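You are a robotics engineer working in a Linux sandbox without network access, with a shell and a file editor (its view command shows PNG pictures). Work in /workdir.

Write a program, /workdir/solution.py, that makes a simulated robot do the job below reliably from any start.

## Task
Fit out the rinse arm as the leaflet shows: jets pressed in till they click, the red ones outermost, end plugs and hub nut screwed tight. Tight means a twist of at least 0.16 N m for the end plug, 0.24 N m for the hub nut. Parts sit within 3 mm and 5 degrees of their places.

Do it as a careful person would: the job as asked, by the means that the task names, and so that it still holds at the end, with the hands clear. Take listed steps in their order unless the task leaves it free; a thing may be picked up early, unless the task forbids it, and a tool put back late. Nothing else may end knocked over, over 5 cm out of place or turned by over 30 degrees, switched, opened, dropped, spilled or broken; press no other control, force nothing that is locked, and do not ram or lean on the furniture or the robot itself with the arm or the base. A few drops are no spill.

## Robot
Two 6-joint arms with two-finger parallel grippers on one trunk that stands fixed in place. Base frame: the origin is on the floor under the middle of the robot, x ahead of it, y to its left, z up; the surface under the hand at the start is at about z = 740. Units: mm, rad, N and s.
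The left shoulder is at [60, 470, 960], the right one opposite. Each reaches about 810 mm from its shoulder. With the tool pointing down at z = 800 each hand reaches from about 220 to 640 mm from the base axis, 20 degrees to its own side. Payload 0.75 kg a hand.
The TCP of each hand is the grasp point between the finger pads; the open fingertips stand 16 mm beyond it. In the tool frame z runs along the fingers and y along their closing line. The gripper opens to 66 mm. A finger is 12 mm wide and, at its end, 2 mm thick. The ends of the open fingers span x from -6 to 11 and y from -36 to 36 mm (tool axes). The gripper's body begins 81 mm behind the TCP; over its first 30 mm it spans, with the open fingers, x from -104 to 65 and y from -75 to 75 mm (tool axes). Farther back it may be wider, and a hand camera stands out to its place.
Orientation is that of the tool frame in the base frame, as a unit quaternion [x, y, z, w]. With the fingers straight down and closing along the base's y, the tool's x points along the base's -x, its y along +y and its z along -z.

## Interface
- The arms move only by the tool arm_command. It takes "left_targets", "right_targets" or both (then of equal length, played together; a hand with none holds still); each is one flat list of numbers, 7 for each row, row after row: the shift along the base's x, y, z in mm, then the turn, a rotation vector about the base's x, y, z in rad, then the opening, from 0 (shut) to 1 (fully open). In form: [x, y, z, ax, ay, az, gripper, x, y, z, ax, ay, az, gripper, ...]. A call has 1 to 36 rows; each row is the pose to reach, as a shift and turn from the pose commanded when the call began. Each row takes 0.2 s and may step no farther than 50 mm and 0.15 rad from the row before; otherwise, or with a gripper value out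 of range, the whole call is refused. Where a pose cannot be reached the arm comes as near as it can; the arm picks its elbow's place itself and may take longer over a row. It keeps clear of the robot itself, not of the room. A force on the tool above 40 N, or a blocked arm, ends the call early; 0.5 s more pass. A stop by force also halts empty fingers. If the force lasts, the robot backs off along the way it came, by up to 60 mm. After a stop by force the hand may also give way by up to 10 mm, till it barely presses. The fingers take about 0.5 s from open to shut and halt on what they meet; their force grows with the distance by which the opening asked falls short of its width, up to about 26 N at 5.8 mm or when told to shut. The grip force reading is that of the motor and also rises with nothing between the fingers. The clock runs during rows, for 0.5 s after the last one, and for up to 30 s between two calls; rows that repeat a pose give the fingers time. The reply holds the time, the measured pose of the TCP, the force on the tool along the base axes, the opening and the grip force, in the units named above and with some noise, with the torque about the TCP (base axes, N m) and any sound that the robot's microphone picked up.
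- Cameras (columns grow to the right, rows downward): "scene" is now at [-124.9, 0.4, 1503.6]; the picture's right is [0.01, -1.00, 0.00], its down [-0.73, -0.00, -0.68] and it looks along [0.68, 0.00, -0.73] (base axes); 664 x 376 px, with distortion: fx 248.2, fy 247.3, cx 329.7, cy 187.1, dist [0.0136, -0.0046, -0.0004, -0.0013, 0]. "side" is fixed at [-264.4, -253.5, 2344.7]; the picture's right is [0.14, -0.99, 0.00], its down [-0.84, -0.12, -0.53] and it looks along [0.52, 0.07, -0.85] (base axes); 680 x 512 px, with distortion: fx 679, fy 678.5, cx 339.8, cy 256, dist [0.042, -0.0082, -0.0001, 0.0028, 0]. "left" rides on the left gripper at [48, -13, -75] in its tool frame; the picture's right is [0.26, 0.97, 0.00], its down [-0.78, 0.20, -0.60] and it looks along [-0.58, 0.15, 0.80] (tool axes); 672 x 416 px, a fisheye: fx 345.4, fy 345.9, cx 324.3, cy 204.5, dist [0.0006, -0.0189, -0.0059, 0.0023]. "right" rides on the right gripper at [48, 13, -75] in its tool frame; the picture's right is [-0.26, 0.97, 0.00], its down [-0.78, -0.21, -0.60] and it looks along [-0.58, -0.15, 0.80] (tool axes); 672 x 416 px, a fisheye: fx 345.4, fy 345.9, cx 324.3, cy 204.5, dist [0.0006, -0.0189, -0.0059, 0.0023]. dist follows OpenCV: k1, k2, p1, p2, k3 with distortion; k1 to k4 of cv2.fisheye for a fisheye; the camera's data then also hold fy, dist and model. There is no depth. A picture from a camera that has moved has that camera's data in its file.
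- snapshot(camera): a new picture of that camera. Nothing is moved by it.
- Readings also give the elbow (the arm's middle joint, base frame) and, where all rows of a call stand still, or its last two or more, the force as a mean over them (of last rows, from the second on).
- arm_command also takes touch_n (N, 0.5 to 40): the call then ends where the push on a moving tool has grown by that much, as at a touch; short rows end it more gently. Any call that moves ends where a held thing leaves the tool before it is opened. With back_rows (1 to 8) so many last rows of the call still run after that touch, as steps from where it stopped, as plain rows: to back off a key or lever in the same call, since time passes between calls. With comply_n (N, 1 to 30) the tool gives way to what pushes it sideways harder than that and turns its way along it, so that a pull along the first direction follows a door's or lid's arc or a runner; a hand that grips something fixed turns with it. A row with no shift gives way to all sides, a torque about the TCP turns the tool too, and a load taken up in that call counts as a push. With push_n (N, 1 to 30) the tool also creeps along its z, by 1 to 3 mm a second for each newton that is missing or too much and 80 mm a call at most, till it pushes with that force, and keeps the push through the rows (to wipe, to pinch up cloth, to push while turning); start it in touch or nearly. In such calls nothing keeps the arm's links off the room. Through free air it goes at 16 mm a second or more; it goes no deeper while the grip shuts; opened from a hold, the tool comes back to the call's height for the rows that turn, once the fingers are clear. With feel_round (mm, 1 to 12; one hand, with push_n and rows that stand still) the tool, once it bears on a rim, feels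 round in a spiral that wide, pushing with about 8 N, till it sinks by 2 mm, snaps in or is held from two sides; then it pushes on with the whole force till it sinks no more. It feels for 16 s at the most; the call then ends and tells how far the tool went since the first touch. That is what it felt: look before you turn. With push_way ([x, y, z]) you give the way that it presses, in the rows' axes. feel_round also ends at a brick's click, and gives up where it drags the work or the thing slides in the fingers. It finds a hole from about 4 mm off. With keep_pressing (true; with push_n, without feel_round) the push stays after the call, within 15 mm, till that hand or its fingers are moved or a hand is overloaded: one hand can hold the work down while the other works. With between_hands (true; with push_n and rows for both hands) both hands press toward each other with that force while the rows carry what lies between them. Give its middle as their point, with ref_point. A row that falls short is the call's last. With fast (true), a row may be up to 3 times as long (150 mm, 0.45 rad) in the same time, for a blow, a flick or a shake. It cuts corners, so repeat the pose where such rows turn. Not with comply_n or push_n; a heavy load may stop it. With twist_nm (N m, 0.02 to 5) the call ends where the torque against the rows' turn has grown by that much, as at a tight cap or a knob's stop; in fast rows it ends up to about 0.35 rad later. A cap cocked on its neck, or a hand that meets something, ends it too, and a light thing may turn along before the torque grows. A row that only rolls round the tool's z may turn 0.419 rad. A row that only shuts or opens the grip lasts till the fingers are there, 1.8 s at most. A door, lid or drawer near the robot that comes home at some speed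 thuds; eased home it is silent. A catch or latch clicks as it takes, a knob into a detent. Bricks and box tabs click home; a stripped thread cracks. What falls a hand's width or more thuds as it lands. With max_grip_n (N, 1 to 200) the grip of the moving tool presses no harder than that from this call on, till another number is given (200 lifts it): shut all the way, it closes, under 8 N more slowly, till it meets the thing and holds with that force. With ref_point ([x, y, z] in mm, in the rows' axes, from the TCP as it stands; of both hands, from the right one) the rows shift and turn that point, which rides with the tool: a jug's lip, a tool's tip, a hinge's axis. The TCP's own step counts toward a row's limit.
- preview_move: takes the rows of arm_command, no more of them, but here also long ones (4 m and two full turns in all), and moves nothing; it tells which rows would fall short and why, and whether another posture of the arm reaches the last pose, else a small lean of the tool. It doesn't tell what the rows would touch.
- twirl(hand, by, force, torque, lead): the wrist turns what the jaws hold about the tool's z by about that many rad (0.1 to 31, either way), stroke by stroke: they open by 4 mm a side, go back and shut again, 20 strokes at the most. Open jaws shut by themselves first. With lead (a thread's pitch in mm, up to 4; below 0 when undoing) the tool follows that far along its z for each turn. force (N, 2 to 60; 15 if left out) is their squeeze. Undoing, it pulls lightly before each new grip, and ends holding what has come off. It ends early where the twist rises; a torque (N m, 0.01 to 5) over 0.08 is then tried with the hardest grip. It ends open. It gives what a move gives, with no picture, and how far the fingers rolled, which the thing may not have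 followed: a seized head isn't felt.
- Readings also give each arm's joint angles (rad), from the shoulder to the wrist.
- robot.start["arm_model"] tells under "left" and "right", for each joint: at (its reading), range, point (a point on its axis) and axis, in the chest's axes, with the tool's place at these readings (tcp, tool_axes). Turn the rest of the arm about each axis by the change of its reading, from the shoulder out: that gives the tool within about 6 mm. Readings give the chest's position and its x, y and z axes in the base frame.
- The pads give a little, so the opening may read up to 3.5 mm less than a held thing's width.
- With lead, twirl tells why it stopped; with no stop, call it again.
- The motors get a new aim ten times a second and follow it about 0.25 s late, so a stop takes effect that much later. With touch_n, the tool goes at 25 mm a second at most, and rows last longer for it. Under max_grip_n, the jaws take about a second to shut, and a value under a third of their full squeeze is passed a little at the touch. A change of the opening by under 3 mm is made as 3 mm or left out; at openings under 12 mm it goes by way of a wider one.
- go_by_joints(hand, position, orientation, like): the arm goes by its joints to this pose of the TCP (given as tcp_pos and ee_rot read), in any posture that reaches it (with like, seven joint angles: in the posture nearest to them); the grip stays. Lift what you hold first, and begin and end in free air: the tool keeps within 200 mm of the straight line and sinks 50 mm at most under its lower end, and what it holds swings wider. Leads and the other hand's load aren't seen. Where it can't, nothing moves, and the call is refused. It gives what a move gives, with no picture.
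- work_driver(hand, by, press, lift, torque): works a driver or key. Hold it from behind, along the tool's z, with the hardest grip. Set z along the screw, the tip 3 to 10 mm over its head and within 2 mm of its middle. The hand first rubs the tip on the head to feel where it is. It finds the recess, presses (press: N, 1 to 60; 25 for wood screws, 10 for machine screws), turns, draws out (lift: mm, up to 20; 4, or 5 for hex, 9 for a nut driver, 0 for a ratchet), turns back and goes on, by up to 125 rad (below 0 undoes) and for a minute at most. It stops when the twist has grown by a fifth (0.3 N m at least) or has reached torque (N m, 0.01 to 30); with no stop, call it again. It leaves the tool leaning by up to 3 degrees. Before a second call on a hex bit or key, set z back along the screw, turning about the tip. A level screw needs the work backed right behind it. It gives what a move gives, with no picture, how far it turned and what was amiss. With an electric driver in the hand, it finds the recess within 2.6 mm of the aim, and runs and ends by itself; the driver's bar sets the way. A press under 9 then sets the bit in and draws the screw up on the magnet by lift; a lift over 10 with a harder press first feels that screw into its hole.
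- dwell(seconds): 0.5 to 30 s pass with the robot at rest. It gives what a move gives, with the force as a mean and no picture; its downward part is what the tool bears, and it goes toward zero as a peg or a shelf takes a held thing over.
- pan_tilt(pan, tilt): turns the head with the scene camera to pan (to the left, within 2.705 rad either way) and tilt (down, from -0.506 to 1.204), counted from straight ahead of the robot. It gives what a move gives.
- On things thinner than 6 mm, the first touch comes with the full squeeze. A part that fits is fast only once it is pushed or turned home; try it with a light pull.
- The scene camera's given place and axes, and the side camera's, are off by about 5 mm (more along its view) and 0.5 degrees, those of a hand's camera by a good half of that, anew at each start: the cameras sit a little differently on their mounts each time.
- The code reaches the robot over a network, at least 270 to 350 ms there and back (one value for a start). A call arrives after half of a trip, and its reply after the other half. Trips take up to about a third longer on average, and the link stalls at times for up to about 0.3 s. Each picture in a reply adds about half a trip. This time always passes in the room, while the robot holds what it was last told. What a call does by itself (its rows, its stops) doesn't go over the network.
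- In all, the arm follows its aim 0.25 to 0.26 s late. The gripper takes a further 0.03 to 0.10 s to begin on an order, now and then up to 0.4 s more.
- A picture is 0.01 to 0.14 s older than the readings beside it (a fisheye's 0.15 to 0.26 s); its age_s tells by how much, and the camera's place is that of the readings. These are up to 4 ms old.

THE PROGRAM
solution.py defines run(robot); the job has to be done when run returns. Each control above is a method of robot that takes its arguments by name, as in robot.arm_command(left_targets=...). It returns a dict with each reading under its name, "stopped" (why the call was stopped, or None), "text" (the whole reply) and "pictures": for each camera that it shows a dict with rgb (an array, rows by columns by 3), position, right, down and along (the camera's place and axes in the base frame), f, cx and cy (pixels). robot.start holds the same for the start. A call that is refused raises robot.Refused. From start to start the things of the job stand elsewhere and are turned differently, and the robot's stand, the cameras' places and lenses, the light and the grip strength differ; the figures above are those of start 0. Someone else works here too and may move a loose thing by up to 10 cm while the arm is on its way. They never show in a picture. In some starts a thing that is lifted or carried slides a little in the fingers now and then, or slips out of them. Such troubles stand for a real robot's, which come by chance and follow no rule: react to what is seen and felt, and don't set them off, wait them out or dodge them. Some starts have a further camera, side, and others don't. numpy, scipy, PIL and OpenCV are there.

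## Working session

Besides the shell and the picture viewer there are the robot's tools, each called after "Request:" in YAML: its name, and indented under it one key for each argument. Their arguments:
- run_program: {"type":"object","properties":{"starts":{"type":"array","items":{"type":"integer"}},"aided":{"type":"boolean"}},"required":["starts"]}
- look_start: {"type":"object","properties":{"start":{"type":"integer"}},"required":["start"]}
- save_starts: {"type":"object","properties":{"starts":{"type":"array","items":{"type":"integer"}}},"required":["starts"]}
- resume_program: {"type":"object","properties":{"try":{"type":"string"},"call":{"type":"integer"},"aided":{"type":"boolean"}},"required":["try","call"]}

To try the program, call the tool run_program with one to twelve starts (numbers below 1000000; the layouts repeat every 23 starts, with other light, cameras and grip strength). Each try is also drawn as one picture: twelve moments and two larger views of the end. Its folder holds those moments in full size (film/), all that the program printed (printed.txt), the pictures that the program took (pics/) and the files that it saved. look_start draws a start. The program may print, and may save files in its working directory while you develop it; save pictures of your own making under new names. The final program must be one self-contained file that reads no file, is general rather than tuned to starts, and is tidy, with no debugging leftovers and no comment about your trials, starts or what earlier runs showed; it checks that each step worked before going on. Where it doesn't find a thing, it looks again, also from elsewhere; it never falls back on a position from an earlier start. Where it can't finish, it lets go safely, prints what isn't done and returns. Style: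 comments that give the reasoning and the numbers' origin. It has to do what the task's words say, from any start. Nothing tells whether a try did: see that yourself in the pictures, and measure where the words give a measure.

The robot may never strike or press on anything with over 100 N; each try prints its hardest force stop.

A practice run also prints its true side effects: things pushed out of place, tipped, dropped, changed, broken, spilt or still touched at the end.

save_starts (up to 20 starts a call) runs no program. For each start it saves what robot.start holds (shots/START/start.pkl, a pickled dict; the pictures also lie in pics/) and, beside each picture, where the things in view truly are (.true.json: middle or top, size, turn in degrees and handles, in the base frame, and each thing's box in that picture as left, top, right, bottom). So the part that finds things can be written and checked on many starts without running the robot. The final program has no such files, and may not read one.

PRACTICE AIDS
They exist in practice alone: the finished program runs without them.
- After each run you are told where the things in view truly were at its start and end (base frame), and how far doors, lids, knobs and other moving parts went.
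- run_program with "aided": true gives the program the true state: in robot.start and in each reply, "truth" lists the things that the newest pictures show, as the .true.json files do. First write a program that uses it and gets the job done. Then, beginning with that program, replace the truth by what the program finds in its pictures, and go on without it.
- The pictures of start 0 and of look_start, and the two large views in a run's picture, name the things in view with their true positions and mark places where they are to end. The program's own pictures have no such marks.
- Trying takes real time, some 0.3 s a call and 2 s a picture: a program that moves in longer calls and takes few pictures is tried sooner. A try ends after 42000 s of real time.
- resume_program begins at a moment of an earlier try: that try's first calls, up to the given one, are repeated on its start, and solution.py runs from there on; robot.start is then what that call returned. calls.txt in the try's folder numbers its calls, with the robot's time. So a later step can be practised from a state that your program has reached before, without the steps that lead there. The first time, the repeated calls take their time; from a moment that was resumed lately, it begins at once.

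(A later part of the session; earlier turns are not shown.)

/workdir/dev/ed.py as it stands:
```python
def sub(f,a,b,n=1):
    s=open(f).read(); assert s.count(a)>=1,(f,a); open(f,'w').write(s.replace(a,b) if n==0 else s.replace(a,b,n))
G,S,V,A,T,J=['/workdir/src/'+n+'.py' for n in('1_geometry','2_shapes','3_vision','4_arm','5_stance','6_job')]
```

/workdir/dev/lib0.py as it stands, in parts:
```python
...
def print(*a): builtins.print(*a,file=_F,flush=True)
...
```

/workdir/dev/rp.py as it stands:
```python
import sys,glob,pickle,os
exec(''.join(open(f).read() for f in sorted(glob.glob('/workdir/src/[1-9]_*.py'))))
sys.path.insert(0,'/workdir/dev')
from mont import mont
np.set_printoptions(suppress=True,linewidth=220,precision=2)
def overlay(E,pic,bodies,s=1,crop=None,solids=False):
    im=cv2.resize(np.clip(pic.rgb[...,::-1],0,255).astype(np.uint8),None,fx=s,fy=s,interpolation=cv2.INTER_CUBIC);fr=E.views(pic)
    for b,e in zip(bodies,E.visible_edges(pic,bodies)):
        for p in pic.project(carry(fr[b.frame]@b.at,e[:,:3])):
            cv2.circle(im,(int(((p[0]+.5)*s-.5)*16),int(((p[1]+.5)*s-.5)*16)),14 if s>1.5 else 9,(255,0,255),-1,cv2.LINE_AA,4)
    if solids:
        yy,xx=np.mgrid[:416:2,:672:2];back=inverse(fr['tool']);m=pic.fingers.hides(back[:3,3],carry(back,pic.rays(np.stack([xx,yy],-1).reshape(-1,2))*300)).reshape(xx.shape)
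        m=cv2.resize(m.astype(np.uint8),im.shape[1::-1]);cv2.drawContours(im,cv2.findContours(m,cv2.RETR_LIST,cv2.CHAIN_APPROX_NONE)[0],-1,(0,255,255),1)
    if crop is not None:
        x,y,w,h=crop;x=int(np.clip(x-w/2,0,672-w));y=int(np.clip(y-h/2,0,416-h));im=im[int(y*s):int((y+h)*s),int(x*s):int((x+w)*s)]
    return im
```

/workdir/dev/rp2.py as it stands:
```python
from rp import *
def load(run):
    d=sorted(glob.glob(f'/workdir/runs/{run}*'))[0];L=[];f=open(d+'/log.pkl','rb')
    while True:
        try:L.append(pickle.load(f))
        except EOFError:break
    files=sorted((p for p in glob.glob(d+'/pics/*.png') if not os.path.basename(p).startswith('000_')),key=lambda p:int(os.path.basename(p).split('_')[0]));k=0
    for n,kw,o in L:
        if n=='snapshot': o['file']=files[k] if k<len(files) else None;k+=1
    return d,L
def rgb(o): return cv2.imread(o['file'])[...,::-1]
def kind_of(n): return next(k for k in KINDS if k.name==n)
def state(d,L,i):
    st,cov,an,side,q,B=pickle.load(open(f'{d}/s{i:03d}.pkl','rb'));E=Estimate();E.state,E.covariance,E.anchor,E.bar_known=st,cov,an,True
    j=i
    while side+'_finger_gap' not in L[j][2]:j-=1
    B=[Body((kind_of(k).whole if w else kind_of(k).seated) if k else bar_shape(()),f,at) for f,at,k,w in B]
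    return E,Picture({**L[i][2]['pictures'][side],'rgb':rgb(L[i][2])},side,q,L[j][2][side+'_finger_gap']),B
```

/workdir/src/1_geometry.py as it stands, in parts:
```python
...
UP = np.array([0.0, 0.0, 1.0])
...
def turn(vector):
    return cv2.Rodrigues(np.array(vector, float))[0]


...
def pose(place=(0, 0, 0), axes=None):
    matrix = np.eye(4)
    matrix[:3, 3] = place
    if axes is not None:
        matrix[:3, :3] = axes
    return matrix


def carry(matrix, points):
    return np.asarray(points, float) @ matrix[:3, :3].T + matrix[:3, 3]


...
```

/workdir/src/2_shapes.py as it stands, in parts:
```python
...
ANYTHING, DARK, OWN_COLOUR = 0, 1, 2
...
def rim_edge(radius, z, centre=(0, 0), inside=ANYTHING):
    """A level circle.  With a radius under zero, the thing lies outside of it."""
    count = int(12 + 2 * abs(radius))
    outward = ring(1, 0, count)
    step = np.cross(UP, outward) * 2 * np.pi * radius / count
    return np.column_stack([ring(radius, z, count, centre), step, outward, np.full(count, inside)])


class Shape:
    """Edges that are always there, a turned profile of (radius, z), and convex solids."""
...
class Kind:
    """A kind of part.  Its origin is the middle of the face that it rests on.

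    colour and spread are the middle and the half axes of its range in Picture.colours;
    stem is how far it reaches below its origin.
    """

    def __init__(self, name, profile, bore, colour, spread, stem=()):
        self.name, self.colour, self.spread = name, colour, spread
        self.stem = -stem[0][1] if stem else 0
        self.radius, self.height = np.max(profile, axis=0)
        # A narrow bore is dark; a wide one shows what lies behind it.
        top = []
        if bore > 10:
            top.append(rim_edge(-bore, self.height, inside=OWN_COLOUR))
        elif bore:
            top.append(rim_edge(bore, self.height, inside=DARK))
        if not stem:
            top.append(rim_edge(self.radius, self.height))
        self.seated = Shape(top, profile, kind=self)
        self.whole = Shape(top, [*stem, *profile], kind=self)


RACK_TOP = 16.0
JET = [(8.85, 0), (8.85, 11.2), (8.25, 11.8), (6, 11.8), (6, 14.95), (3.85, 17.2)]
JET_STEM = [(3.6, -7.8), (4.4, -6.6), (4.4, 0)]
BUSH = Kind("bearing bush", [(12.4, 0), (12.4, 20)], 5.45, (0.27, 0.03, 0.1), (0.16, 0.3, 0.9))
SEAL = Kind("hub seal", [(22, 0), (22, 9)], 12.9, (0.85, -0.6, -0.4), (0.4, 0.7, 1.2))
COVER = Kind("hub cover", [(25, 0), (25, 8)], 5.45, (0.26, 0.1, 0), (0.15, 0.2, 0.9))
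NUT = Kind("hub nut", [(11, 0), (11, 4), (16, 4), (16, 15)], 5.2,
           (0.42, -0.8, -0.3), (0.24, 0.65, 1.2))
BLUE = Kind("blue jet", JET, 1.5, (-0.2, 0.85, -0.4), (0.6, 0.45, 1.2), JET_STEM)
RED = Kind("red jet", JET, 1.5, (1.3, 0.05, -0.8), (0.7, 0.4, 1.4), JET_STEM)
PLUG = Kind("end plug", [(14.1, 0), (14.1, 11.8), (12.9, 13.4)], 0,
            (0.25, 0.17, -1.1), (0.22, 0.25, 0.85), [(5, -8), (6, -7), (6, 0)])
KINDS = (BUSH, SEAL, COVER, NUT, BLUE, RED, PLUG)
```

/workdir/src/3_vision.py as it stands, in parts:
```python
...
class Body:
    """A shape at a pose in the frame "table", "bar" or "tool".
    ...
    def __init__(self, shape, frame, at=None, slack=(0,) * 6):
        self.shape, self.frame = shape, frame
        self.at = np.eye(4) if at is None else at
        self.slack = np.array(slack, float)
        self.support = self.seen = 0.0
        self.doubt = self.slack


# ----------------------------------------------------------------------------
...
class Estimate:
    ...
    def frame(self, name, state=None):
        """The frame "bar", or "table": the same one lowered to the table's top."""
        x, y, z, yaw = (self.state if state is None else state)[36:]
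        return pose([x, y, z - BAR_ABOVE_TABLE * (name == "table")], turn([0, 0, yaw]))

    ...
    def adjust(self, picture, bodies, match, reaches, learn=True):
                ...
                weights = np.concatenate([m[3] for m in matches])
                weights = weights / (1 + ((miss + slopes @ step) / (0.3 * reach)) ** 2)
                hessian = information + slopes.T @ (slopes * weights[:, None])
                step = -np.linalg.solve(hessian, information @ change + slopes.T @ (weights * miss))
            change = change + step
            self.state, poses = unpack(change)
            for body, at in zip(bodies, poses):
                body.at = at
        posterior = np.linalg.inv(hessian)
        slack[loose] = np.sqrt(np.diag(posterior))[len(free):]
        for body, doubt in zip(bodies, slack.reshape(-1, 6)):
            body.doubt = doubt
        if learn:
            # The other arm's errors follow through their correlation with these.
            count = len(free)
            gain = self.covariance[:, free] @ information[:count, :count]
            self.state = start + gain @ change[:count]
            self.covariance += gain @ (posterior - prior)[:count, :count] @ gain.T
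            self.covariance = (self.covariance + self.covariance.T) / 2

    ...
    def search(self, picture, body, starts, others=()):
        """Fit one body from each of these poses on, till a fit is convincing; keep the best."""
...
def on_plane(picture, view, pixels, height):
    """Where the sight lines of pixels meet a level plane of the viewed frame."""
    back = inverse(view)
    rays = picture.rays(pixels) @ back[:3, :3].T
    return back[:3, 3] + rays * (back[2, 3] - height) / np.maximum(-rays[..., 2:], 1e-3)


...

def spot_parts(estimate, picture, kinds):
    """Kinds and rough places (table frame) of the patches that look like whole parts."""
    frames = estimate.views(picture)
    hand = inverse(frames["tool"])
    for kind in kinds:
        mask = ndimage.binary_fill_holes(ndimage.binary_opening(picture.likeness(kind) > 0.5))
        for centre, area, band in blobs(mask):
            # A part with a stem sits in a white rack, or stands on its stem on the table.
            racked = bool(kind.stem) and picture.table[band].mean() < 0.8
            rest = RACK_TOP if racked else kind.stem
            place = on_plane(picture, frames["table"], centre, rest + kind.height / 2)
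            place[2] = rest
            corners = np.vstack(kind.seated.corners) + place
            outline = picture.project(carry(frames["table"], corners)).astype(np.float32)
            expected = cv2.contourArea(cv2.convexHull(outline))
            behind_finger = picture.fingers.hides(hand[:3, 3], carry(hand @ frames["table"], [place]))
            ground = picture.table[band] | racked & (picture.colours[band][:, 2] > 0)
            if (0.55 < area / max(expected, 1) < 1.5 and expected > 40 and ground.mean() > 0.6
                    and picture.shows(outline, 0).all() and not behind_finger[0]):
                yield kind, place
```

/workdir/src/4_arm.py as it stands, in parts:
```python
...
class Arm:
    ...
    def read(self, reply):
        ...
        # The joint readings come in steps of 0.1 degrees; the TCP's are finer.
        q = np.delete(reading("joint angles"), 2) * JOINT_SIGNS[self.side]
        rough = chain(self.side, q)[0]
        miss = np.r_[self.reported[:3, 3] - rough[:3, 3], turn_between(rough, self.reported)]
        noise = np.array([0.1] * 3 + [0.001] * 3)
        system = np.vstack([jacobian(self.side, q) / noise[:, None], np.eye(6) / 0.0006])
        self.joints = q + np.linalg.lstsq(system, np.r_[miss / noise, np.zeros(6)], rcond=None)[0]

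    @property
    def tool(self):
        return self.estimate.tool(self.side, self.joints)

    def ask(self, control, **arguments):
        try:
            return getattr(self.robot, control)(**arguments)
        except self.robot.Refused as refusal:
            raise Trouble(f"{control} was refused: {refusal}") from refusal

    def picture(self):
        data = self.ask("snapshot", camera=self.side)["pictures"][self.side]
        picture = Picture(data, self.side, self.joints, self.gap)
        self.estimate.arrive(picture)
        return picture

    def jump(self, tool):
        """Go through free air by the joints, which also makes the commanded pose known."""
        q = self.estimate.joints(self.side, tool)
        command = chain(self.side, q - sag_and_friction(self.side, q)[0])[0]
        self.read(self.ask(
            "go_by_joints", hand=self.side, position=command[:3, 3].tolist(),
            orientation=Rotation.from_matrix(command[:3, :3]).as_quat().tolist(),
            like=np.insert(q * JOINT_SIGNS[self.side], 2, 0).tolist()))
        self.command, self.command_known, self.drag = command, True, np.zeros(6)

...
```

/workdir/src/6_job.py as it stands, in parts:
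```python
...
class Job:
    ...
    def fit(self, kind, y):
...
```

```bash
cd /workdir; cp -r src /workdir/dev/src_before_toppled; cd dev; cat > e1tmp.py <<'E'
from ed import *
# shapes
sub(S,'''        top = []
        if bore > 10:
            top.append(rim_edge(-bore, self.height, inside=OWN_COLOUR))
        elif bore:
            top.append(rim_edge(bore, self.height, inside=DARK))
        if not stem:
            top.append(rim_edge(self.radius, self.height))
        self.seated = Shape(top, profile, kind=self)
        self.whole = Shape(top, [*stem, *profile], kind=self)
''','''        rims = []
        if bore > 10:
            rims.append(rim_edge(-bore, self.height, inside=OWN_COLOUR))
        elif bore:
            rims.append(rim_edge(bore, self.height, inside=DARK))
        if not stem:
            rims.append(rim_edge(self.radius, self.height))
        self.seated = Shape(rims, profile, kind=self)
        if 0 < bore < 10 and not stem:
            rims += [rim_edge(bore, 0, inside=DARK), rim_edge(profile[0][0], 0)]
        self.whole = Shape(rims, [*stem, *profile], kind=self)
''')
sub(S,'''    stem is how far it reaches below its origin.
    """

    def __init__(self, name, profile, bore, colour, spread, stem=()):
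        self.name, self.colour, self.spread = name, colour, spread
''','''    stem is how far it reaches below its origin.  tilts are the other ways in which it
    may come to rest after a fall.
    """

    def __init__(self, name, profile, bore, colour, spread, stem=(), tilts=()):
        self.name, self.colour, self.spread, self.tilts = name, colour, spread, tilts
''')
sub(S,'''RACK_TOP = 16.0
''','''RACK_TOP = 16.0
ON_ITS_SIDE, UPSIDE_DOWN = np.pi / 2, np.pi
''')
sub(S,'''BUSH = Kind("bearing bush", [(12.4, 0), (12.4, 20)], 5.45, (0.27, 0.03, 0.1), (0.16, 0.3, 0.9))
''','''BUSH = Kind("bearing bush", [(12.4, 0), (12.4, 20)], 5.45,
            (0.27, 0.03, 0.1), (0.16, 0.3, 0.9), tilts=[ON_ITS_SIDE])
''')
sub(S,'''[(11, 0), (11, 4), (16, 4), (16, 15)], 5.2,
           (0.42, -0.8, -0.3), (0.24, 0.65, 1.2))
BLUE = Kind("blue jet", JET, 1.5, (-0.2, 0.85, -0.4), (0.6, 0.45, 1.2), JET_STEM)
RED = Kind("red jet", JET, 1.5, (1.3, 0.05, -0.8), (0.7, 0.4, 1.4), JET_STEM)
PLUG = Kind("end plug", [(14.1, 0), (14.1, 11.8), (12.9, 13.4)], 0,
            (0.25, 0.17, -1.1), (0.22, 0.25, 0.85), [(5, -8), (6, -7), (6, 0)])
''','''[(8.7, 0), (8.7, 4), (16, 4), (16, 15)], 5.2,
           (0.42, -0.8, -0.3), (0.24, 0.65, 1.2), tilts=[ON_ITS_SIDE, UPSIDE_DOWN])
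BLUE = Kind("blue jet", JET, 1.5, (-0.2, 0.85, -0.4), (0.6, 0.45, 1.2), JET_STEM, [ON_ITS_SIDE])
RED = Kind("red jet", JET, 1.5, (1.3, 0.05, -0.8), (0.7, 0.4, 1.4), JET_STEM, [ON_ITS_SIDE])
PLUG = Kind("end plug", [(14.1, 0), (14.1, 11.8), (12.9, 13.4)], 0, (0.25, 0.17, -1.1),
            (0.22, 0.25, 0.85), [(5, -8), (6, -7), (6, 0)], [ON_ITS_SIDE, UPSIDE_DOWN])
''')
# vision
sub(V,'''        self.doubt = self.slack

''','''
    @property
    def upright(self):
        return self.at[2, 2] > 0.5

    @property
    def merit(self):
        return self.support ** 4 * self.seen


def resting(kind, place, tilt=0.0, yaw=0.0):
    """A loose part with its origin at place (table frame), tipped by tilt toward yaw."""
    if not tilt:
        return Body(kind.seated, "table", pose(place), (5, 5, 0.3, 0, 0, 0))
    at = pose(place, turn([0, 0, yaw]) @ turn([0, tilt, 0]))
    return Body(kind.whole, "table", at, (5, 5, 0.5, 0, 0, 0.3))

''')
sub(V,'''        slack[loose] = np.sqrt(np.diag(posterior))[len(free):]
        for body, doubt in zip(bodies, slack.reshape(-1, 6)):
            body.doubt = doubt
        if learn:
''','''        if learn:
''')
sub(V,'''        posterior = np.linalg.inv(hessian)
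        if learn:
            # The other arm's errors follow through their correlation with these.
            count = len(free)
''','''        if learn:
            # The other arm's errors follow through their correlation with these.
            count, posterior = len(free), inverse(hessian)
''')
sub(V,'''def spot_parts(estimate, picture, kinds):
    """Kinds and rough places (table frame) of the patches that look like whole parts."""
''','''def guess_poses(picture, view, kind, pixel, fallen):
    """The ways in which a part with its middle at a pixel may rest on the table or a rack."""
    for tilt in [0, *kind.tilts] if fallen else [0]:
        for yaw in np.radians(np.arange(0, 360, 30)) if tilt == ON_ITS_SIDE else [0]:
            axis = turn([0, 0, yaw]) @ turn([0, tilt, 0]) @ UP
            middle = (kind.height - kind.stem * bool(tilt)) / 2
            for ground in (0, RACK_TOP - kind.stem * (not tilt)):
                height = ground + kind.lift(tilt) + middle * axis[2]
                yield resting(kind, on_plane(picture, view, pixel, height) - middle * axis, tilt, yaw)


def spot_parts(estimate, picture, kinds, fallen):
    """The patches that look like whole parts, each in the pose that fits it best.

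    Only parts of the fallen kinds may be other than upright.
    """
''')
sub(V,'''                yield kind, place
''','''                bodies = [resting(kind, place)]
                if kind in fallen:
                    bodies = list(guess_poses(picture, frames["table"], kind, centre, True))
                for body in bodies:
                    estimate.fit(picture, [body], (5, 3, 2, 1.5)[kind not in fallen:], learn=False)
                yield max(bodies, key=lambda body: body.merit), bodies
''')
sub(S,'''        self.whole = Shape(rims, [*stem, *profile], kind=self)
''','''        self.whole = Shape(rims, [*stem, *profile], kind=self)

    def lift(self, tilt):
        """The origin's height over the ground when the part rests at this tilt."""
        return (self.stem, self.radius, self.height)[round(abs(tilt) / ON_ITS_SIDE)]
''')
E
python e1tmp.py; rm e1tmp.py; grep -n "doubt" ../src/*.py *.py | head; cat > t39.py <<'E'
# classification of dropped parts in survey pictures against the truth
from rp2 import *
import re,time
for run in sys.argv[1:]:
    d,L=load(run);t=open(d+'/log.txt').read();c=int(re.search(r'CHECKPOINT (\d+)',t)[1])
    T={}
    for n,k,o in L[c:]:
        for x in o.get('truth') or []:
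            if 'rack' not in x['name'] and 'arm' not in x['name'] and 'leaf' not in x['name']: T[(x['name'],*np.round(x['centre'][:2],-1))]=x
    R={k:[] for k in T};false=[]
    for i in [int(x) for x in re.findall(r'(\d+) survey',t) if int(x)>c]:
        E,p,B=state(d,L,i);off=E.frame('bar')[:3,3]-(585,-150,774)
        for b,bs in spot_parts(E,p,KINDS,KINDS):
            k=b.shape.kind;w=carry(E.frame('table')@b.at,[0,0,(k.height-k.stem)/2])-off
            m=[q for q in T if q[0].split()[0 if k in(RED,BLUE) else -1] in k.name and np.hypot(*(w[:2]-T[q]['centre'][:2]))<16]
            s=f"{np.degrees(np.arccos(b.at[2,2].clip(-1,1))):.0f}/{np.degrees(np.arctan2(b.at[1,2],b.at[0,2])):.0f}/z{w[2]-740:.0f}/{b.support:.2f}"
            if m: R[m[0]].append((b.merit,s))
            elif b.support>.72 and not (np.abs(b.at[:2,3])<(40,235)).all(): false.append(f'{k.name} {w.round()} {s} {b.seen:.0f}')
    print(run,'false',false)
    for q in T: print('  ',q[0][:8],T[q]['centre'],T[q]['tilt'],len(R[q]),[s for _,s in sorted(R[q])[::-1][:4]])
E
time python t39.py 040_start3 040_start8 040_start14
```

```text
../src/6_job.py:462:        The stroke ends once that is beyond doubt, or the nut's corners force the jaws
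t13.py:12:            print(run,k,round(sq,2),b.at[:3,3],'was',B[0].at[:3,3],round(b.support,2),b.doubt[:3])
t3.py:9:    b=Body(BLUE.whole,'tool',at,(2,1,2,.03,.08,.03));E.fit(pic,[b],(10,6,4,3,2,1.5),learn=False);at=b.at;w=E.tool('right',pic.joints)@at;print(i,at[:3,3],np.degrees(w[:2,2]),round(b.support,2),b.doubt*[1,1,1,57,57,57])
xlib.py:39:            g=grasp();a.move(nudged(g,-R[:,2]*back*.5+UP*back*.6),pace=20);pic=a.picture();E.fit(pic,[b],(12,8,5,3,2,1.5));dbg('look',kind.name,b.at[:3,3],b.support,b.seen,b.doubt[:3],'rest',E.part(h)[2]*[1,1,1,100,100,100]);s.show(pic,[b],'pick')
xlib.py:41:        pic=a.picture();E.fit(pic,[b],(6,4,3,2,1.5));dbg('look',kind.name,b.at[:3,3],b.support,b.seen,b.doubt[:3]);s.show(pic,[b],'pick')
xlib.py:49:        dbg(ncall(),'held',s.held.at[:3,3],'axis',np.degrees(w[:2,2]),'sup',np.array([b.support for b in B]),[round(b.seen) for b in B],'doubt',s.held.doubt*[1,1,1,57,57,57],'gap',a.gap,'c',c,'true',t and (t['centre'],t['tilt']),'rest',s.E.part(h)[2]*[1,1,1,100,100,100]);s.show(pic,B,'held')
040_start3 false ['red jet [410.  43. 749.] 90/77/z9/1.00 54', 'blue jet [326. -64. 765.] 90/-152/z25/0.90 79', 'end plug [ 439. -213.  770.] 90/10/z30/0.99 37']
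   bearing  [492.0, 63.0, 750.0] 0 6 ['0/0/z10/0.99', '0/0/z10/0.98', '0/0/z10/0.92', '0/0/z10/0.90']
   hub seal [586.0, 96.0, 748.0] 11 4 ['0/0/z20/0.70', '0/0/z20/0.68', '0/0/z4/0.69', '0/0/z4/0.61']
   hub cove [692.0, -464.0, 744.0] 0 6 ['0/0/z4/0.98', '0/0/z4/0.97', '0/0/z4/0.99', '0/0/z4/0.98']
   red driv [399.0, 29.0, 765.0] 90 7 ['90/82/z25/0.95', '90/82/z25/0.98', '90/83/z25/1.00', '90/81/z25/0.95']
   blue fan [539.0, 3.0, 749.0] 90 5 ['90/-138/z9/0.92', '90/50/z9/0.93', '90/49/z9/0.96', '90/-134/z9/0.83']
   blue fan [335.0, -78.0, 749.0] 90 5 ['90/-152/z9/0.95', '90/-152/z9/0.96', '90/-157/z9/0.90', '90/-152/z9/1.00']
   blue fan [321.0, -142.0, 766.0] 157 5 ['90/110/z25/0.94', '90/-105/z25/0.94', '90/-171/z9/0.85', '90/-76/z25/0.92']
   blue fan [378.0, -124.0, 749.0] 90 7 ['90/66/z9/0.97', '90/65/z9/0.95', '90/67/z9/0.98', '90/-105/z9/1.00']
   red driv [370.0, -167.0, 749.0] 90 6 ['90/-39/z9/0.99', '90/-42/z9/0.98', '90/-46/z9/1.00', '90/-43/z9/1.00']
   end plug [472.0, 22.0, 751.0] 0 7 ['180/0/z27/1.00', '0/0/z11/1.00', '0/0/z19/1.00', '0/0/z19/1.00']
   end plug [453.0, -236.0, 754.0] 90 3 ['90/6/z14/1.00', '90/7/z14/1.00', '90/7/z14/1.00']
   hub nut [503.0, -402.0, 747.0] 180 5 ['180/0/z7/0.98', '0/0/z7/0.91', '180/0/z7/0.91', '180/-0/z8/0.88']
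040_start8 false ['blue jet [ 476. -136.  765.] 90/-59/z25/1.00 17', 'red jet [ 496. -317.  749.] 90/-97/z9/0.86 68', 'end plug [ 995. -285.  770.] 90/177/z30/0.93 26', 'end plug [ 997. -378.  770.] 90/152/z30/0.95 38']
   bearing  [562.0, 218.0, 750.0] 0 7 ['0/0/z10/0.98', '0/0/z10/0.97', '0/0/z10/0.98', '0/0/z10/0.90']
   hub seal [668.0, 71.0, 744.0] 0 4 ['0/0/z4/0.98', '0/0/z4/0.98', '0/0/z4/0.96', '0/0/z4/0.99']
   hub cove [652.0, -352.0, 744.0] 0 0 []
   red driv [367.0, -326.0, 749.0] 90 3 ['90/97/z9/1.00', '90/96/z9/0.93', '90/96/z9/0.97']
   blue fan [137.0, 89.0, 749.0] 90 0 []
   blue fan [438.0, -87.0, 749.0] 90 7 ['90/3/z9/0.99', '90/2/z9/0.98', '90/3/z9/0.90', '90/1/z9/1.00']
   blue fan [481.0, -158.0, 749.0] 90 6 ['90/-100/z9/0.94', '90/-100/z9/0.94', '90/-103/z9/0.97', '90/-97/z9/0.99']
   blue fan [450.0, -122.0, 749.0] 90 6 ['90/-75/z9/0.94', '90/-77/z9/0.99', '90/-78/z9/0.94', '90/-69/z9/1.00']
   red driv [477.0, -312.0, 765.0] 88 4 ['90/-96/z25/0.93', '90/-98/z25/0.99', '90/-89/z25/0.91', '90/-100/z9/0.96']
   end plug [449.0, 43.0, 754.0] 90 7 ['90/143/z14/0.96', '90/143/z14/0.93', '90/144/z14/0.94', '90/141/z14/0.83']
   end plug [539.0, -268.0, 751.0] 0 1 ['180/-0/z11/0.87']
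   hub nut [528.0, -237.0, 755.0] 90 0 []
040_start14 false ['end plug [949. -22. 770.] 90/-78/z30/0.78 50', 'end plug [445. -55. 759.] 0/0/z19/0.85 82', 'blue jet [ 506. -287.  749.] 90/96/z9/0.96 53', 'blue jet [ 479. -130.  765.] 90/-88/z25/1.00 47']
   bearing  [431.0, -94.0, 752.0] 90 0 []
   hub seal [706.0, 182.0, 744.0] 0 4 ['0/0/z4/0.99', '0/0/z5/0.99', '0/0/z4/1.00', '0/0/z5/1.00']
   hub cove [654.0, -487.0, 744.0] 0 5 ['0/0/z4/0.98', '0/0/z4/0.95', '0/0/z4/0.97', '0/0/z4/0.92']
   red driv [448.0, -145.0, 749.0] 90 6 ['90/31/z9/1.00', '90/33/z9/1.00', '90/32/z9/0.99', '90/34/z9/0.95']
   blue fan [495.0, -152.0, 749.0] 90 6 ['90/85/z9/0.98', '90/81/z9/0.95', '90/85/z9/0.87', '90/-89/z9/0.99']
   blue fan [385.0, -145.0, 765.0] 90 5 ['90/-25/z25/0.99', '90/-23/z25/1.00', '90/-26/z25/1.00', '90/-28/z25/1.00']
   blue fan [488.0, -294.0, 760.0] 0 5 ['0/0/z21/1.00', '0/0/z21/0.96', '0/0/z21/0.98', '0/0/z21/1.00']
   blue fan [491.0, -263.0, 765.0] 90 3 ['90/95/z25/0.94', '90/95/z9/0.92', '90/96/z25/0.89']
   red driv [500.0, -330.0, 765.0] 90 4 ['90/39/z25/0.94', '90/40/z25/0.99', '90/36/z25/0.96', '90/32/z25/0.94']
   end plug [449.0, -71.0, 751.0] 180 5 ['180/0/z11/0.86', '0/0/z11/0.84', '0/0/z11/0.80', '180/0/z11/0.74']
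   end plug [-915.0, 1129.0, 14.0] 90 0 []
   hub nut [618.0, -441.0, 747.0] 0 5 ['0/0/z8/0.96', '0/0/z7/0.99', '0/0/z7/0.99', '0/0/z7/0.96']
real	1m22.570s
user	1m22.440s
sys	0m0.294s
```

```bash
cd /workdir; wc -l src/*.py dev/src_before_toppled/*.py; cat src/1_geometry.py
```

```text
   117 src/1_geometry.py
   171 src/2_shapes.py
   457 src/3_vision.py
   216 src/4_arm.py
    83 src/5_stance.py
   594 src/6_job.py
   117 dev/src_before_toppled/1_geometry.py
   162 dev/src_before_toppled/2_shapes.py
   427 dev/src_before_toppled/3_vision.py
   216 dev/src_before_toppled/4_arm.py
    83 dev/src_before_toppled/5_stance.py
   594 dev/src_before_toppled/6_job.py
  3237 total
from contextlib import suppress

import cv2
import numpy as np
from numpy.linalg import inv as inverse
from scipy import ndimage
from scipy.spatial import ConvexHull
from scipy.spatial.transform import Rotation

# ----------------------------------------------------------------------------
# Poses (4 x 4 matrices, mm) and the arms' kinematics
# ----------------------------------------------------------------------------

UP = np.array([0.0, 0.0, 1.0])


def unit(v):
    return v / np.maximum(np.linalg.norm(v, axis=-1, keepdims=True), 1e-9)


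def turn(vector):
    return cv2.Rodrigues(np.array(vector, float))[0]


def turn_between(start, end):
    """Rotation vector that takes one pose's axes to the other's."""
    return Rotation.from_matrix(end[:3, :3] @ start[:3, :3].T).as_rotvec()


def pose(place=(0, 0, 0), axes=None):
    matrix = np.eye(4)
    matrix[:3, 3] = place
    if axes is not None:
        matrix[:3, :3] = axes
    return matrix


def carry(matrix, points):
    return np.asarray(points, float) @ matrix[:3, :3].T + matrix[:3, 3]


def nudged(matrix, shift, rotation=(0, 0, 0)):
    """The pose shifted, and turned about its own origin, in its parent's axes."""
    return pose(matrix[:3, 3] + shift, turn(rotation) @ matrix[:3, :3])


def raised(matrix, height):
    return nudged(matrix, height * UP)


def heading(yaw):
    return np.array([np.cos(yaw), np.sin(yaw), 0.0])


def tool_axes(yaw, pitch):
    """Fingers down and closing level, their tips leaning by pitch toward yaw."""
    return turn([0, 0, yaw]) @ turn([0, np.pi - pitch, 0])


# The link lengths and joint signs are those of robot.start["arm_model"],
# written as a closed form so that the inverse is exact.
SHOULDER = {"left": np.array([60.0, 470, 960]), "right": np.array([60.0, -470, 960])}
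JOINT_SIGNS = {"left": np.array([-1.0, 1, 1, -1, 1, -1]), "right": np.ones(6)}
UPPER_ARM = np.array([60.0, 0, 300])
FOREARM = 300.0
WRIST_TO_TCP = 199.7
FLANGE = np.array([[0.0, 0, 1], [0, 1, 0], [-1, 0, 0]])


def chain(side, q):
    """The tool's pose, and the direction of and a point on each joint's axis."""
    base = turn([0, 0, q[0]])
    elbow = SHOULDER[side] + base @ turn([0, q[1], 0]) @ UPPER_ARM
    fore = base @ turn([0, q[1] + q[2] - np.pi / 2, 0])
    wrist = elbow + fore[:, 0] * FOREARM
    rolled = fore @ turn([q[3], 0, 0])
    hand = rolled @ turn([0, q[4], 0]) @ turn([q[5], 0, 0])
    axes = np.array([UP, base[:, 1], base[:, 1], fore[:, 0], rolled[:, 1], hand[:, 0]])
    points = np.array([SHOULDER[side], SHOULDER[side], elbow, wrist, wrist, wrist])
    return pose(wrist + hand[:, 0] * WRIST_TO_TCP, hand @ FLANGE), axes, points


def jacobian(side, q, point=None):
    """Shift of a point that rides with the tool, and the tool's turn, per joint."""
    tool, axes, points = chain(side, q)
    point = tool[:3, 3] if point is None else point
    return np.vstack([np.cross(axes, point - points).T, axes.T])


def wrist_offset(side, tool):
    return tool[:3, 3] - tool[:3, 2] * WRIST_TO_TCP - SHOULDER[side]


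def solve_joints(side, tool):
    """Joint angles with the elbow up; beyond reach, those of the stretched arm."""
    wrist = wrist_offset(side, tool)
    upper = np.linalg.norm(UPPER_ARM)
    cosine = (wrist @ wrist - upper ** 2 - FOREARM ** 2) / (2 * upper * FOREARM)
    bend = np.arccos(np.clip(cosine, -1, 0.99))
    lean = np.arctan2(np.hypot(*wrist[:2]), wrist[2])
    lean -= np.arctan2(FOREARM * np.sin(bend), upper + FOREARM * np.cos(bend))
    crank = np.arctan2(UPPER_ARM[0], UPPER_ARM[2])
    swing = np.arctan2(wrist[1], wrist[0])
    fore = turn([0, 0, swing]) @ turn([0, lean + bend - np.pi / 2, 0])
    m = fore.T @ tool[:3, :3] @ FLANGE.T
    return np.array([swing, lean - crank, bend + crank, np.arctan2(m[1, 0], -m[2, 0]),
                     np.arccos(np.clip(m[0, 0], -1, 1)), np.arctan2(m[0, 1], m[0, 2])])


def camera_mount(side):
    """The hand camera in the tool's frame (x right, y down, z along), as designed."""
    s = 1 if side == "right" else -1
    along = unit(np.array([-0.5768, -0.1538 * s, 0.8023]))
    down = unit(np.cross(along, [-0.2573 * s, 0.9663, 0]))
    return pose([48.3, 12.8 * s, -75], np.column_stack([np.cross(down, along), down, along]))
```

```bash
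cd /workdir; cat src/2_shapes.py
```

```text
# ----------------------------------------------------------------------------
# Shapes: the edges that are matched in pictures and the solids that hide them
# ----------------------------------------------------------------------------

def ring(radius, z, count=24, centre=(0, 0)):
    angle = np.linspace(0, 2 * np.pi, count, endpoint=False)
    return np.column_stack([centre[0] + radius * np.cos(angle),
                            centre[1] + radius * np.sin(angle), np.full(count, z)])


def box(xs, ys, zs):
    return np.array([(x, y, z) for x in xs for y in ys for z in zs], float)


# An edge is a table with a row for each short piece of it: a point, the step to the
# next point, the direction out of the thing, and what lies on the inner side.
ANYTHING, DARK, OWN_COLOUR = 0, 1, 2


def line_edge(start, end, count, outward=(0, 0, 0), inside=ANYTHING):
    step = np.subtract(end, start) / count
    points = start + (np.arange(count)[:, None] + 0.5) * step
    return np.hstack([points, np.tile([*step, *outward, inside], (count, 1))])


def rim_edge(radius, z, centre=(0, 0), inside=ANYTHING):
    """A level circle.  With a radius under zero, the thing lies outside of it."""
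    count = int(12 + 2 * abs(radius))
    outward = ring(1, 0, count)
    step = np.cross(UP, outward) * 2 * np.pi * radius / count
    return np.column_stack([ring(radius, z, count, centre), step, outward, np.full(count, inside)])


class Shape:
    """Edges that are always there, a turned profile of (radius, z), and convex solids."""

    def __init__(self, edges=(), profile=(), solids=(), margin=-0.3, kind=None):
        self.fixed_edges, self.kind = np.vstack([np.zeros((0, 10)), *edges]), kind
        self.profile = np.reshape(profile, (-1, 2)).astype(float)
        self.walls = [(*a, *b) for a, b in zip(profile, profile[1:]) if b[1] > a[1]]
        self.corners = [np.vstack([ring(r0, z0), ring(r1, z1)]) for r0, z0, r1, z1 in self.walls]
        self.corners += list(solids)
        # A margin under zero keeps a solid from hiding the edges on its own surface.
        self.planes = [np.unique(ConvexHull(c).equations.round(6), axis=0) - [0, 0, 0, margin]
                       for c in self.corners]

    def edges(self, eye):
        """The fixed edges, and the profile's outline as it is seen from eye."""
        rows = [np.zeros((0, 10))]
        bearing, distance = np.arctan2(eye[1], eye[0]), np.hypot(eye[0], eye[1])
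        for r0, z0, r1, z1 in self.walls:
            radius_at_eye = r0 + (r1 - r0) * (eye[2] - z0) / (z1 - z0)
            if abs(radius_at_eye) < 0.95 * distance:
                for sign in (-1, 1):
                    out = heading(bearing + sign * np.arccos(radius_at_eye / distance))
                    rows.append(line_edge(r0 * out + z0 * UP, r1 * out + z1 * UP,
                                          int(1 + (z1 - z0) / 1.5), out, OWN_COLOUR))
        # A rim is outline where just one of the two faces that meet in it faces the eye.
        runs = np.vstack([(1, 0), np.diff(self.profile, axis=0), (-1, 0)])
        for (radius, z), below, above in zip(self.profile, runs, runs[1:]):
            if below[0] * above[1] > below[1] * above[0]:
                rim = rim_edge(radius, z, inside=OWN_COLOUR)
                ahead = rim[:, 6:8] @ eye[:2] - radius
                first, second = (dz * ahead - dr * (eye[2] - z) for dr, dz in (below, above))
                run = unit(below) + unit(above)
                rim[:, 6:9] = rim[:, 6:9] * run[1] - UP * run[0]
                rows.append(rim[first * second < 0])
        outline = np.vstack(rows)
        # What stands before the thing's own body shows too faintly to be of use.
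        return np.vstack([self.fixed_edges, outline[~self.hides(eye, 2 * outline[:, :3] - eye)]])

    def hides(self, eye, points):
        """Whether the sight line to each point passes through one of the solids."""
        hidden = np.zeros(len(points), bool)
        for planes in self.planes:
            outside = planes[:, :3] @ eye + planes[:, 3]
            rate = (points - eye) @ planes[:, :3].T
            crossing = -outside / np.where(np.abs(rate) < 1e-9, 1e-9, rate)
            enter = np.where(rate < 0, crossing, 0).max(1)
            leave = np.where(rate >= 0, crossing, 1).min(1)
            hidden |= np.maximum(enter, 0) < np.minimum(leave, 1)
        return hidden


def finger_shape(gap):
    """Both fingers in the tool's frame, measured in the hand cameras' pictures.

    The edges are the three that border the gap: the tip, the far inner edge and the
    near outer edge.  The solids (blade and knuckle) are a little too large.
    """
    outline = [((0.5, -0.04, 15.85), (7, 0.08, 16.1), (0, -1, 1)),
               ((-2.02, 0.25, 13), (-14.58, 3.71, -22), (-1, -1, 0)),
               ((9.35, 3.45, 13), (13.23, 11.42, -6), (1, 1, 0))]
    blade = np.vstack([box((-1, 8.5), (0, 2), [16]), box((-14.6, 16.5), (3.7, 18), [-22]),
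                       box((-30, 23), (7, 25), [-60]), box((-22, 22), (7, 25), [-85])])
    knuckle = np.vstack([box((10, 19), (6, 23), [-34]), box((10, 30), (7, 25), (-45, -58))])
    edges, solids = [], []
    for mirror in np.array([(1, 1, 1), (1, -1, 1)]):
        shift = mirror * (0, gap / 2, 0)
        edges += [line_edge(mirror * a + shift, mirror * b + shift, 10, mirror * outward, DARK)
                  for a, b, outward in outline]
        solids += [mirror * blade + shift, mirror * knuckle + shift]
    return Shape(edges, solids=solids, margin=0.4)


# The rinse arm's own frame has its origin on the bar's top under the spindle and
# its y along the bar.  All sizes were measured in the hand cameras' pictures.
BAR_ABOVE_TABLE = 34.0
HUB_TOP = 10.0
SPINDLE_TOP = 42.0
BLUE_HOLES, RED_HOLES, PLUG_HOLES = (-55, -95, 55, 95), (-135, 135), (-187, 187)
HOLES = sorted(BLUE_HOLES + RED_HOLES + PLUG_HOLES)


def bar_shape(filled):
    """The rinse arm without those holes' rims that have been filled."""
    edges = [rim_edge(6.75 if y in PLUG_HOLES else 4.75, 0, (0, y), DARK)
             for y in HOLES if y not in filled]
    edges += [line_edge((18 * x, 32 * y, 0), (18 * x, 160 * y, 0), 40)
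              for x in (-1, 1) for y in (-1, 1)]
    edges.append(rim_edge(12.8, HUB_TOP))
    return Shape(edges, [(27, 0), (27, HUB_TOP), (4.8, HUB_TOP), (4.8, SPINDLE_TOP - 3)])


class Kind:
    """A kind of part.  Its origin is the middle of the face that it rests on.

    colour and spread are the middle and the half axes of its range in Picture.colours;
    stem is how far it reaches below its origin.  tilts are the other ways in which it
    may come to rest after a fall.
    """

    def __init__(self, name, profile, bore, colour, spread, stem=(), tilts=()):
        self.name, self.colour, self.spread, self.tilts = name, colour, spread, tilts
        self.stem = -stem[0][1] if stem else 0
        self.radius, self.height = np.max(profile, axis=0)
        # A narrow bore is dark; a wide one shows what lies behind it.
        rims = []
        if bore > 10:
            rims.append(rim_edge(-bore, self.height, inside=OWN_COLOUR))
        elif bore:
            rims.append(rim_edge(bore, self.height, inside=DARK))
        if not stem:
            rims.append(rim_edge(self.radius, self.height))
        self.seated = Shape(rims, profile, kind=self)
        if 0 < bore < 10 and not stem:
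            rims += [rim_edge(bore, 0, inside=DARK), rim_edge(profile[0][0], 0)]
        self.whole = Shape(rims, [*stem, *profile], kind=self)

    def lift(self, tilt):
        """The origin's height over the ground when the part rests at this tilt."""
        return (self.stem, self.radius, self.height)[round(abs(tilt) / ON_ITS_SIDE)]


RACK_TOP = 16.0
ON_ITS_SIDE, UPSIDE_DOWN = np.pi / 2, np.pi
JET = [(8.85, 0), (8.85, 11.2), (8.25, 11.8), (6, 11.8), (6, 14.95), (3.85, 17.2)]
JET_STEM = [(3.6, -7.8), (4.4, -6.6), (4.4, 0)]
BUSH = Kind("bearing bush", [(12.4, 0), (12.4, 20)], 5.45,
            (0.27, 0.03, 0.1), (0.16, 0.3, 0.9), tilts=[ON_ITS_SIDE])
SEAL = Kind("hub seal", [(22, 0), (22, 9)], 12.9, (0.85, -0.6, -0.4), (0.4, 0.7, 1.2))
COVER = Kind("hub cover", [(25, 0), (25, 8)], 5.45, (0.26, 0.1, 0), (0.15, 0.2, 0.9))
NUT = Kind("hub nut", [(8.7, 0), (8.7, 4), (16, 4), (16, 15)], 5.2,
           (0.42, -0.8, -0.3), (0.24, 0.65, 1.2), tilts=[ON_ITS_SIDE, UPSIDE_DOWN])
BLUE = Kind("blue jet", JET, 1.5, (-0.2, 0.85, -0.4), (0.6, 0.45, 1.2), JET_STEM, [ON_ITS_SIDE])
RED = Kind("red jet", JET, 1.5, (1.3, 0.05, -0.8), (0.7, 0.4, 1.4), JET_STEM, [ON_ITS_SIDE])
PLUG = Kind("end plug", [(14.1, 0), (14.1, 11.8), (12.9, 13.4)], 0, (0.25, 0.17, -1.1),
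            (0.22, 0.25, 0.85), [(5, -8), (6, -7), (6, 0)], [ON_ITS_SIDE, UPSIDE_DOWN])
KINDS = (BUSH, SEAL, COVER, NUT, BLUE, RED, PLUG)
```

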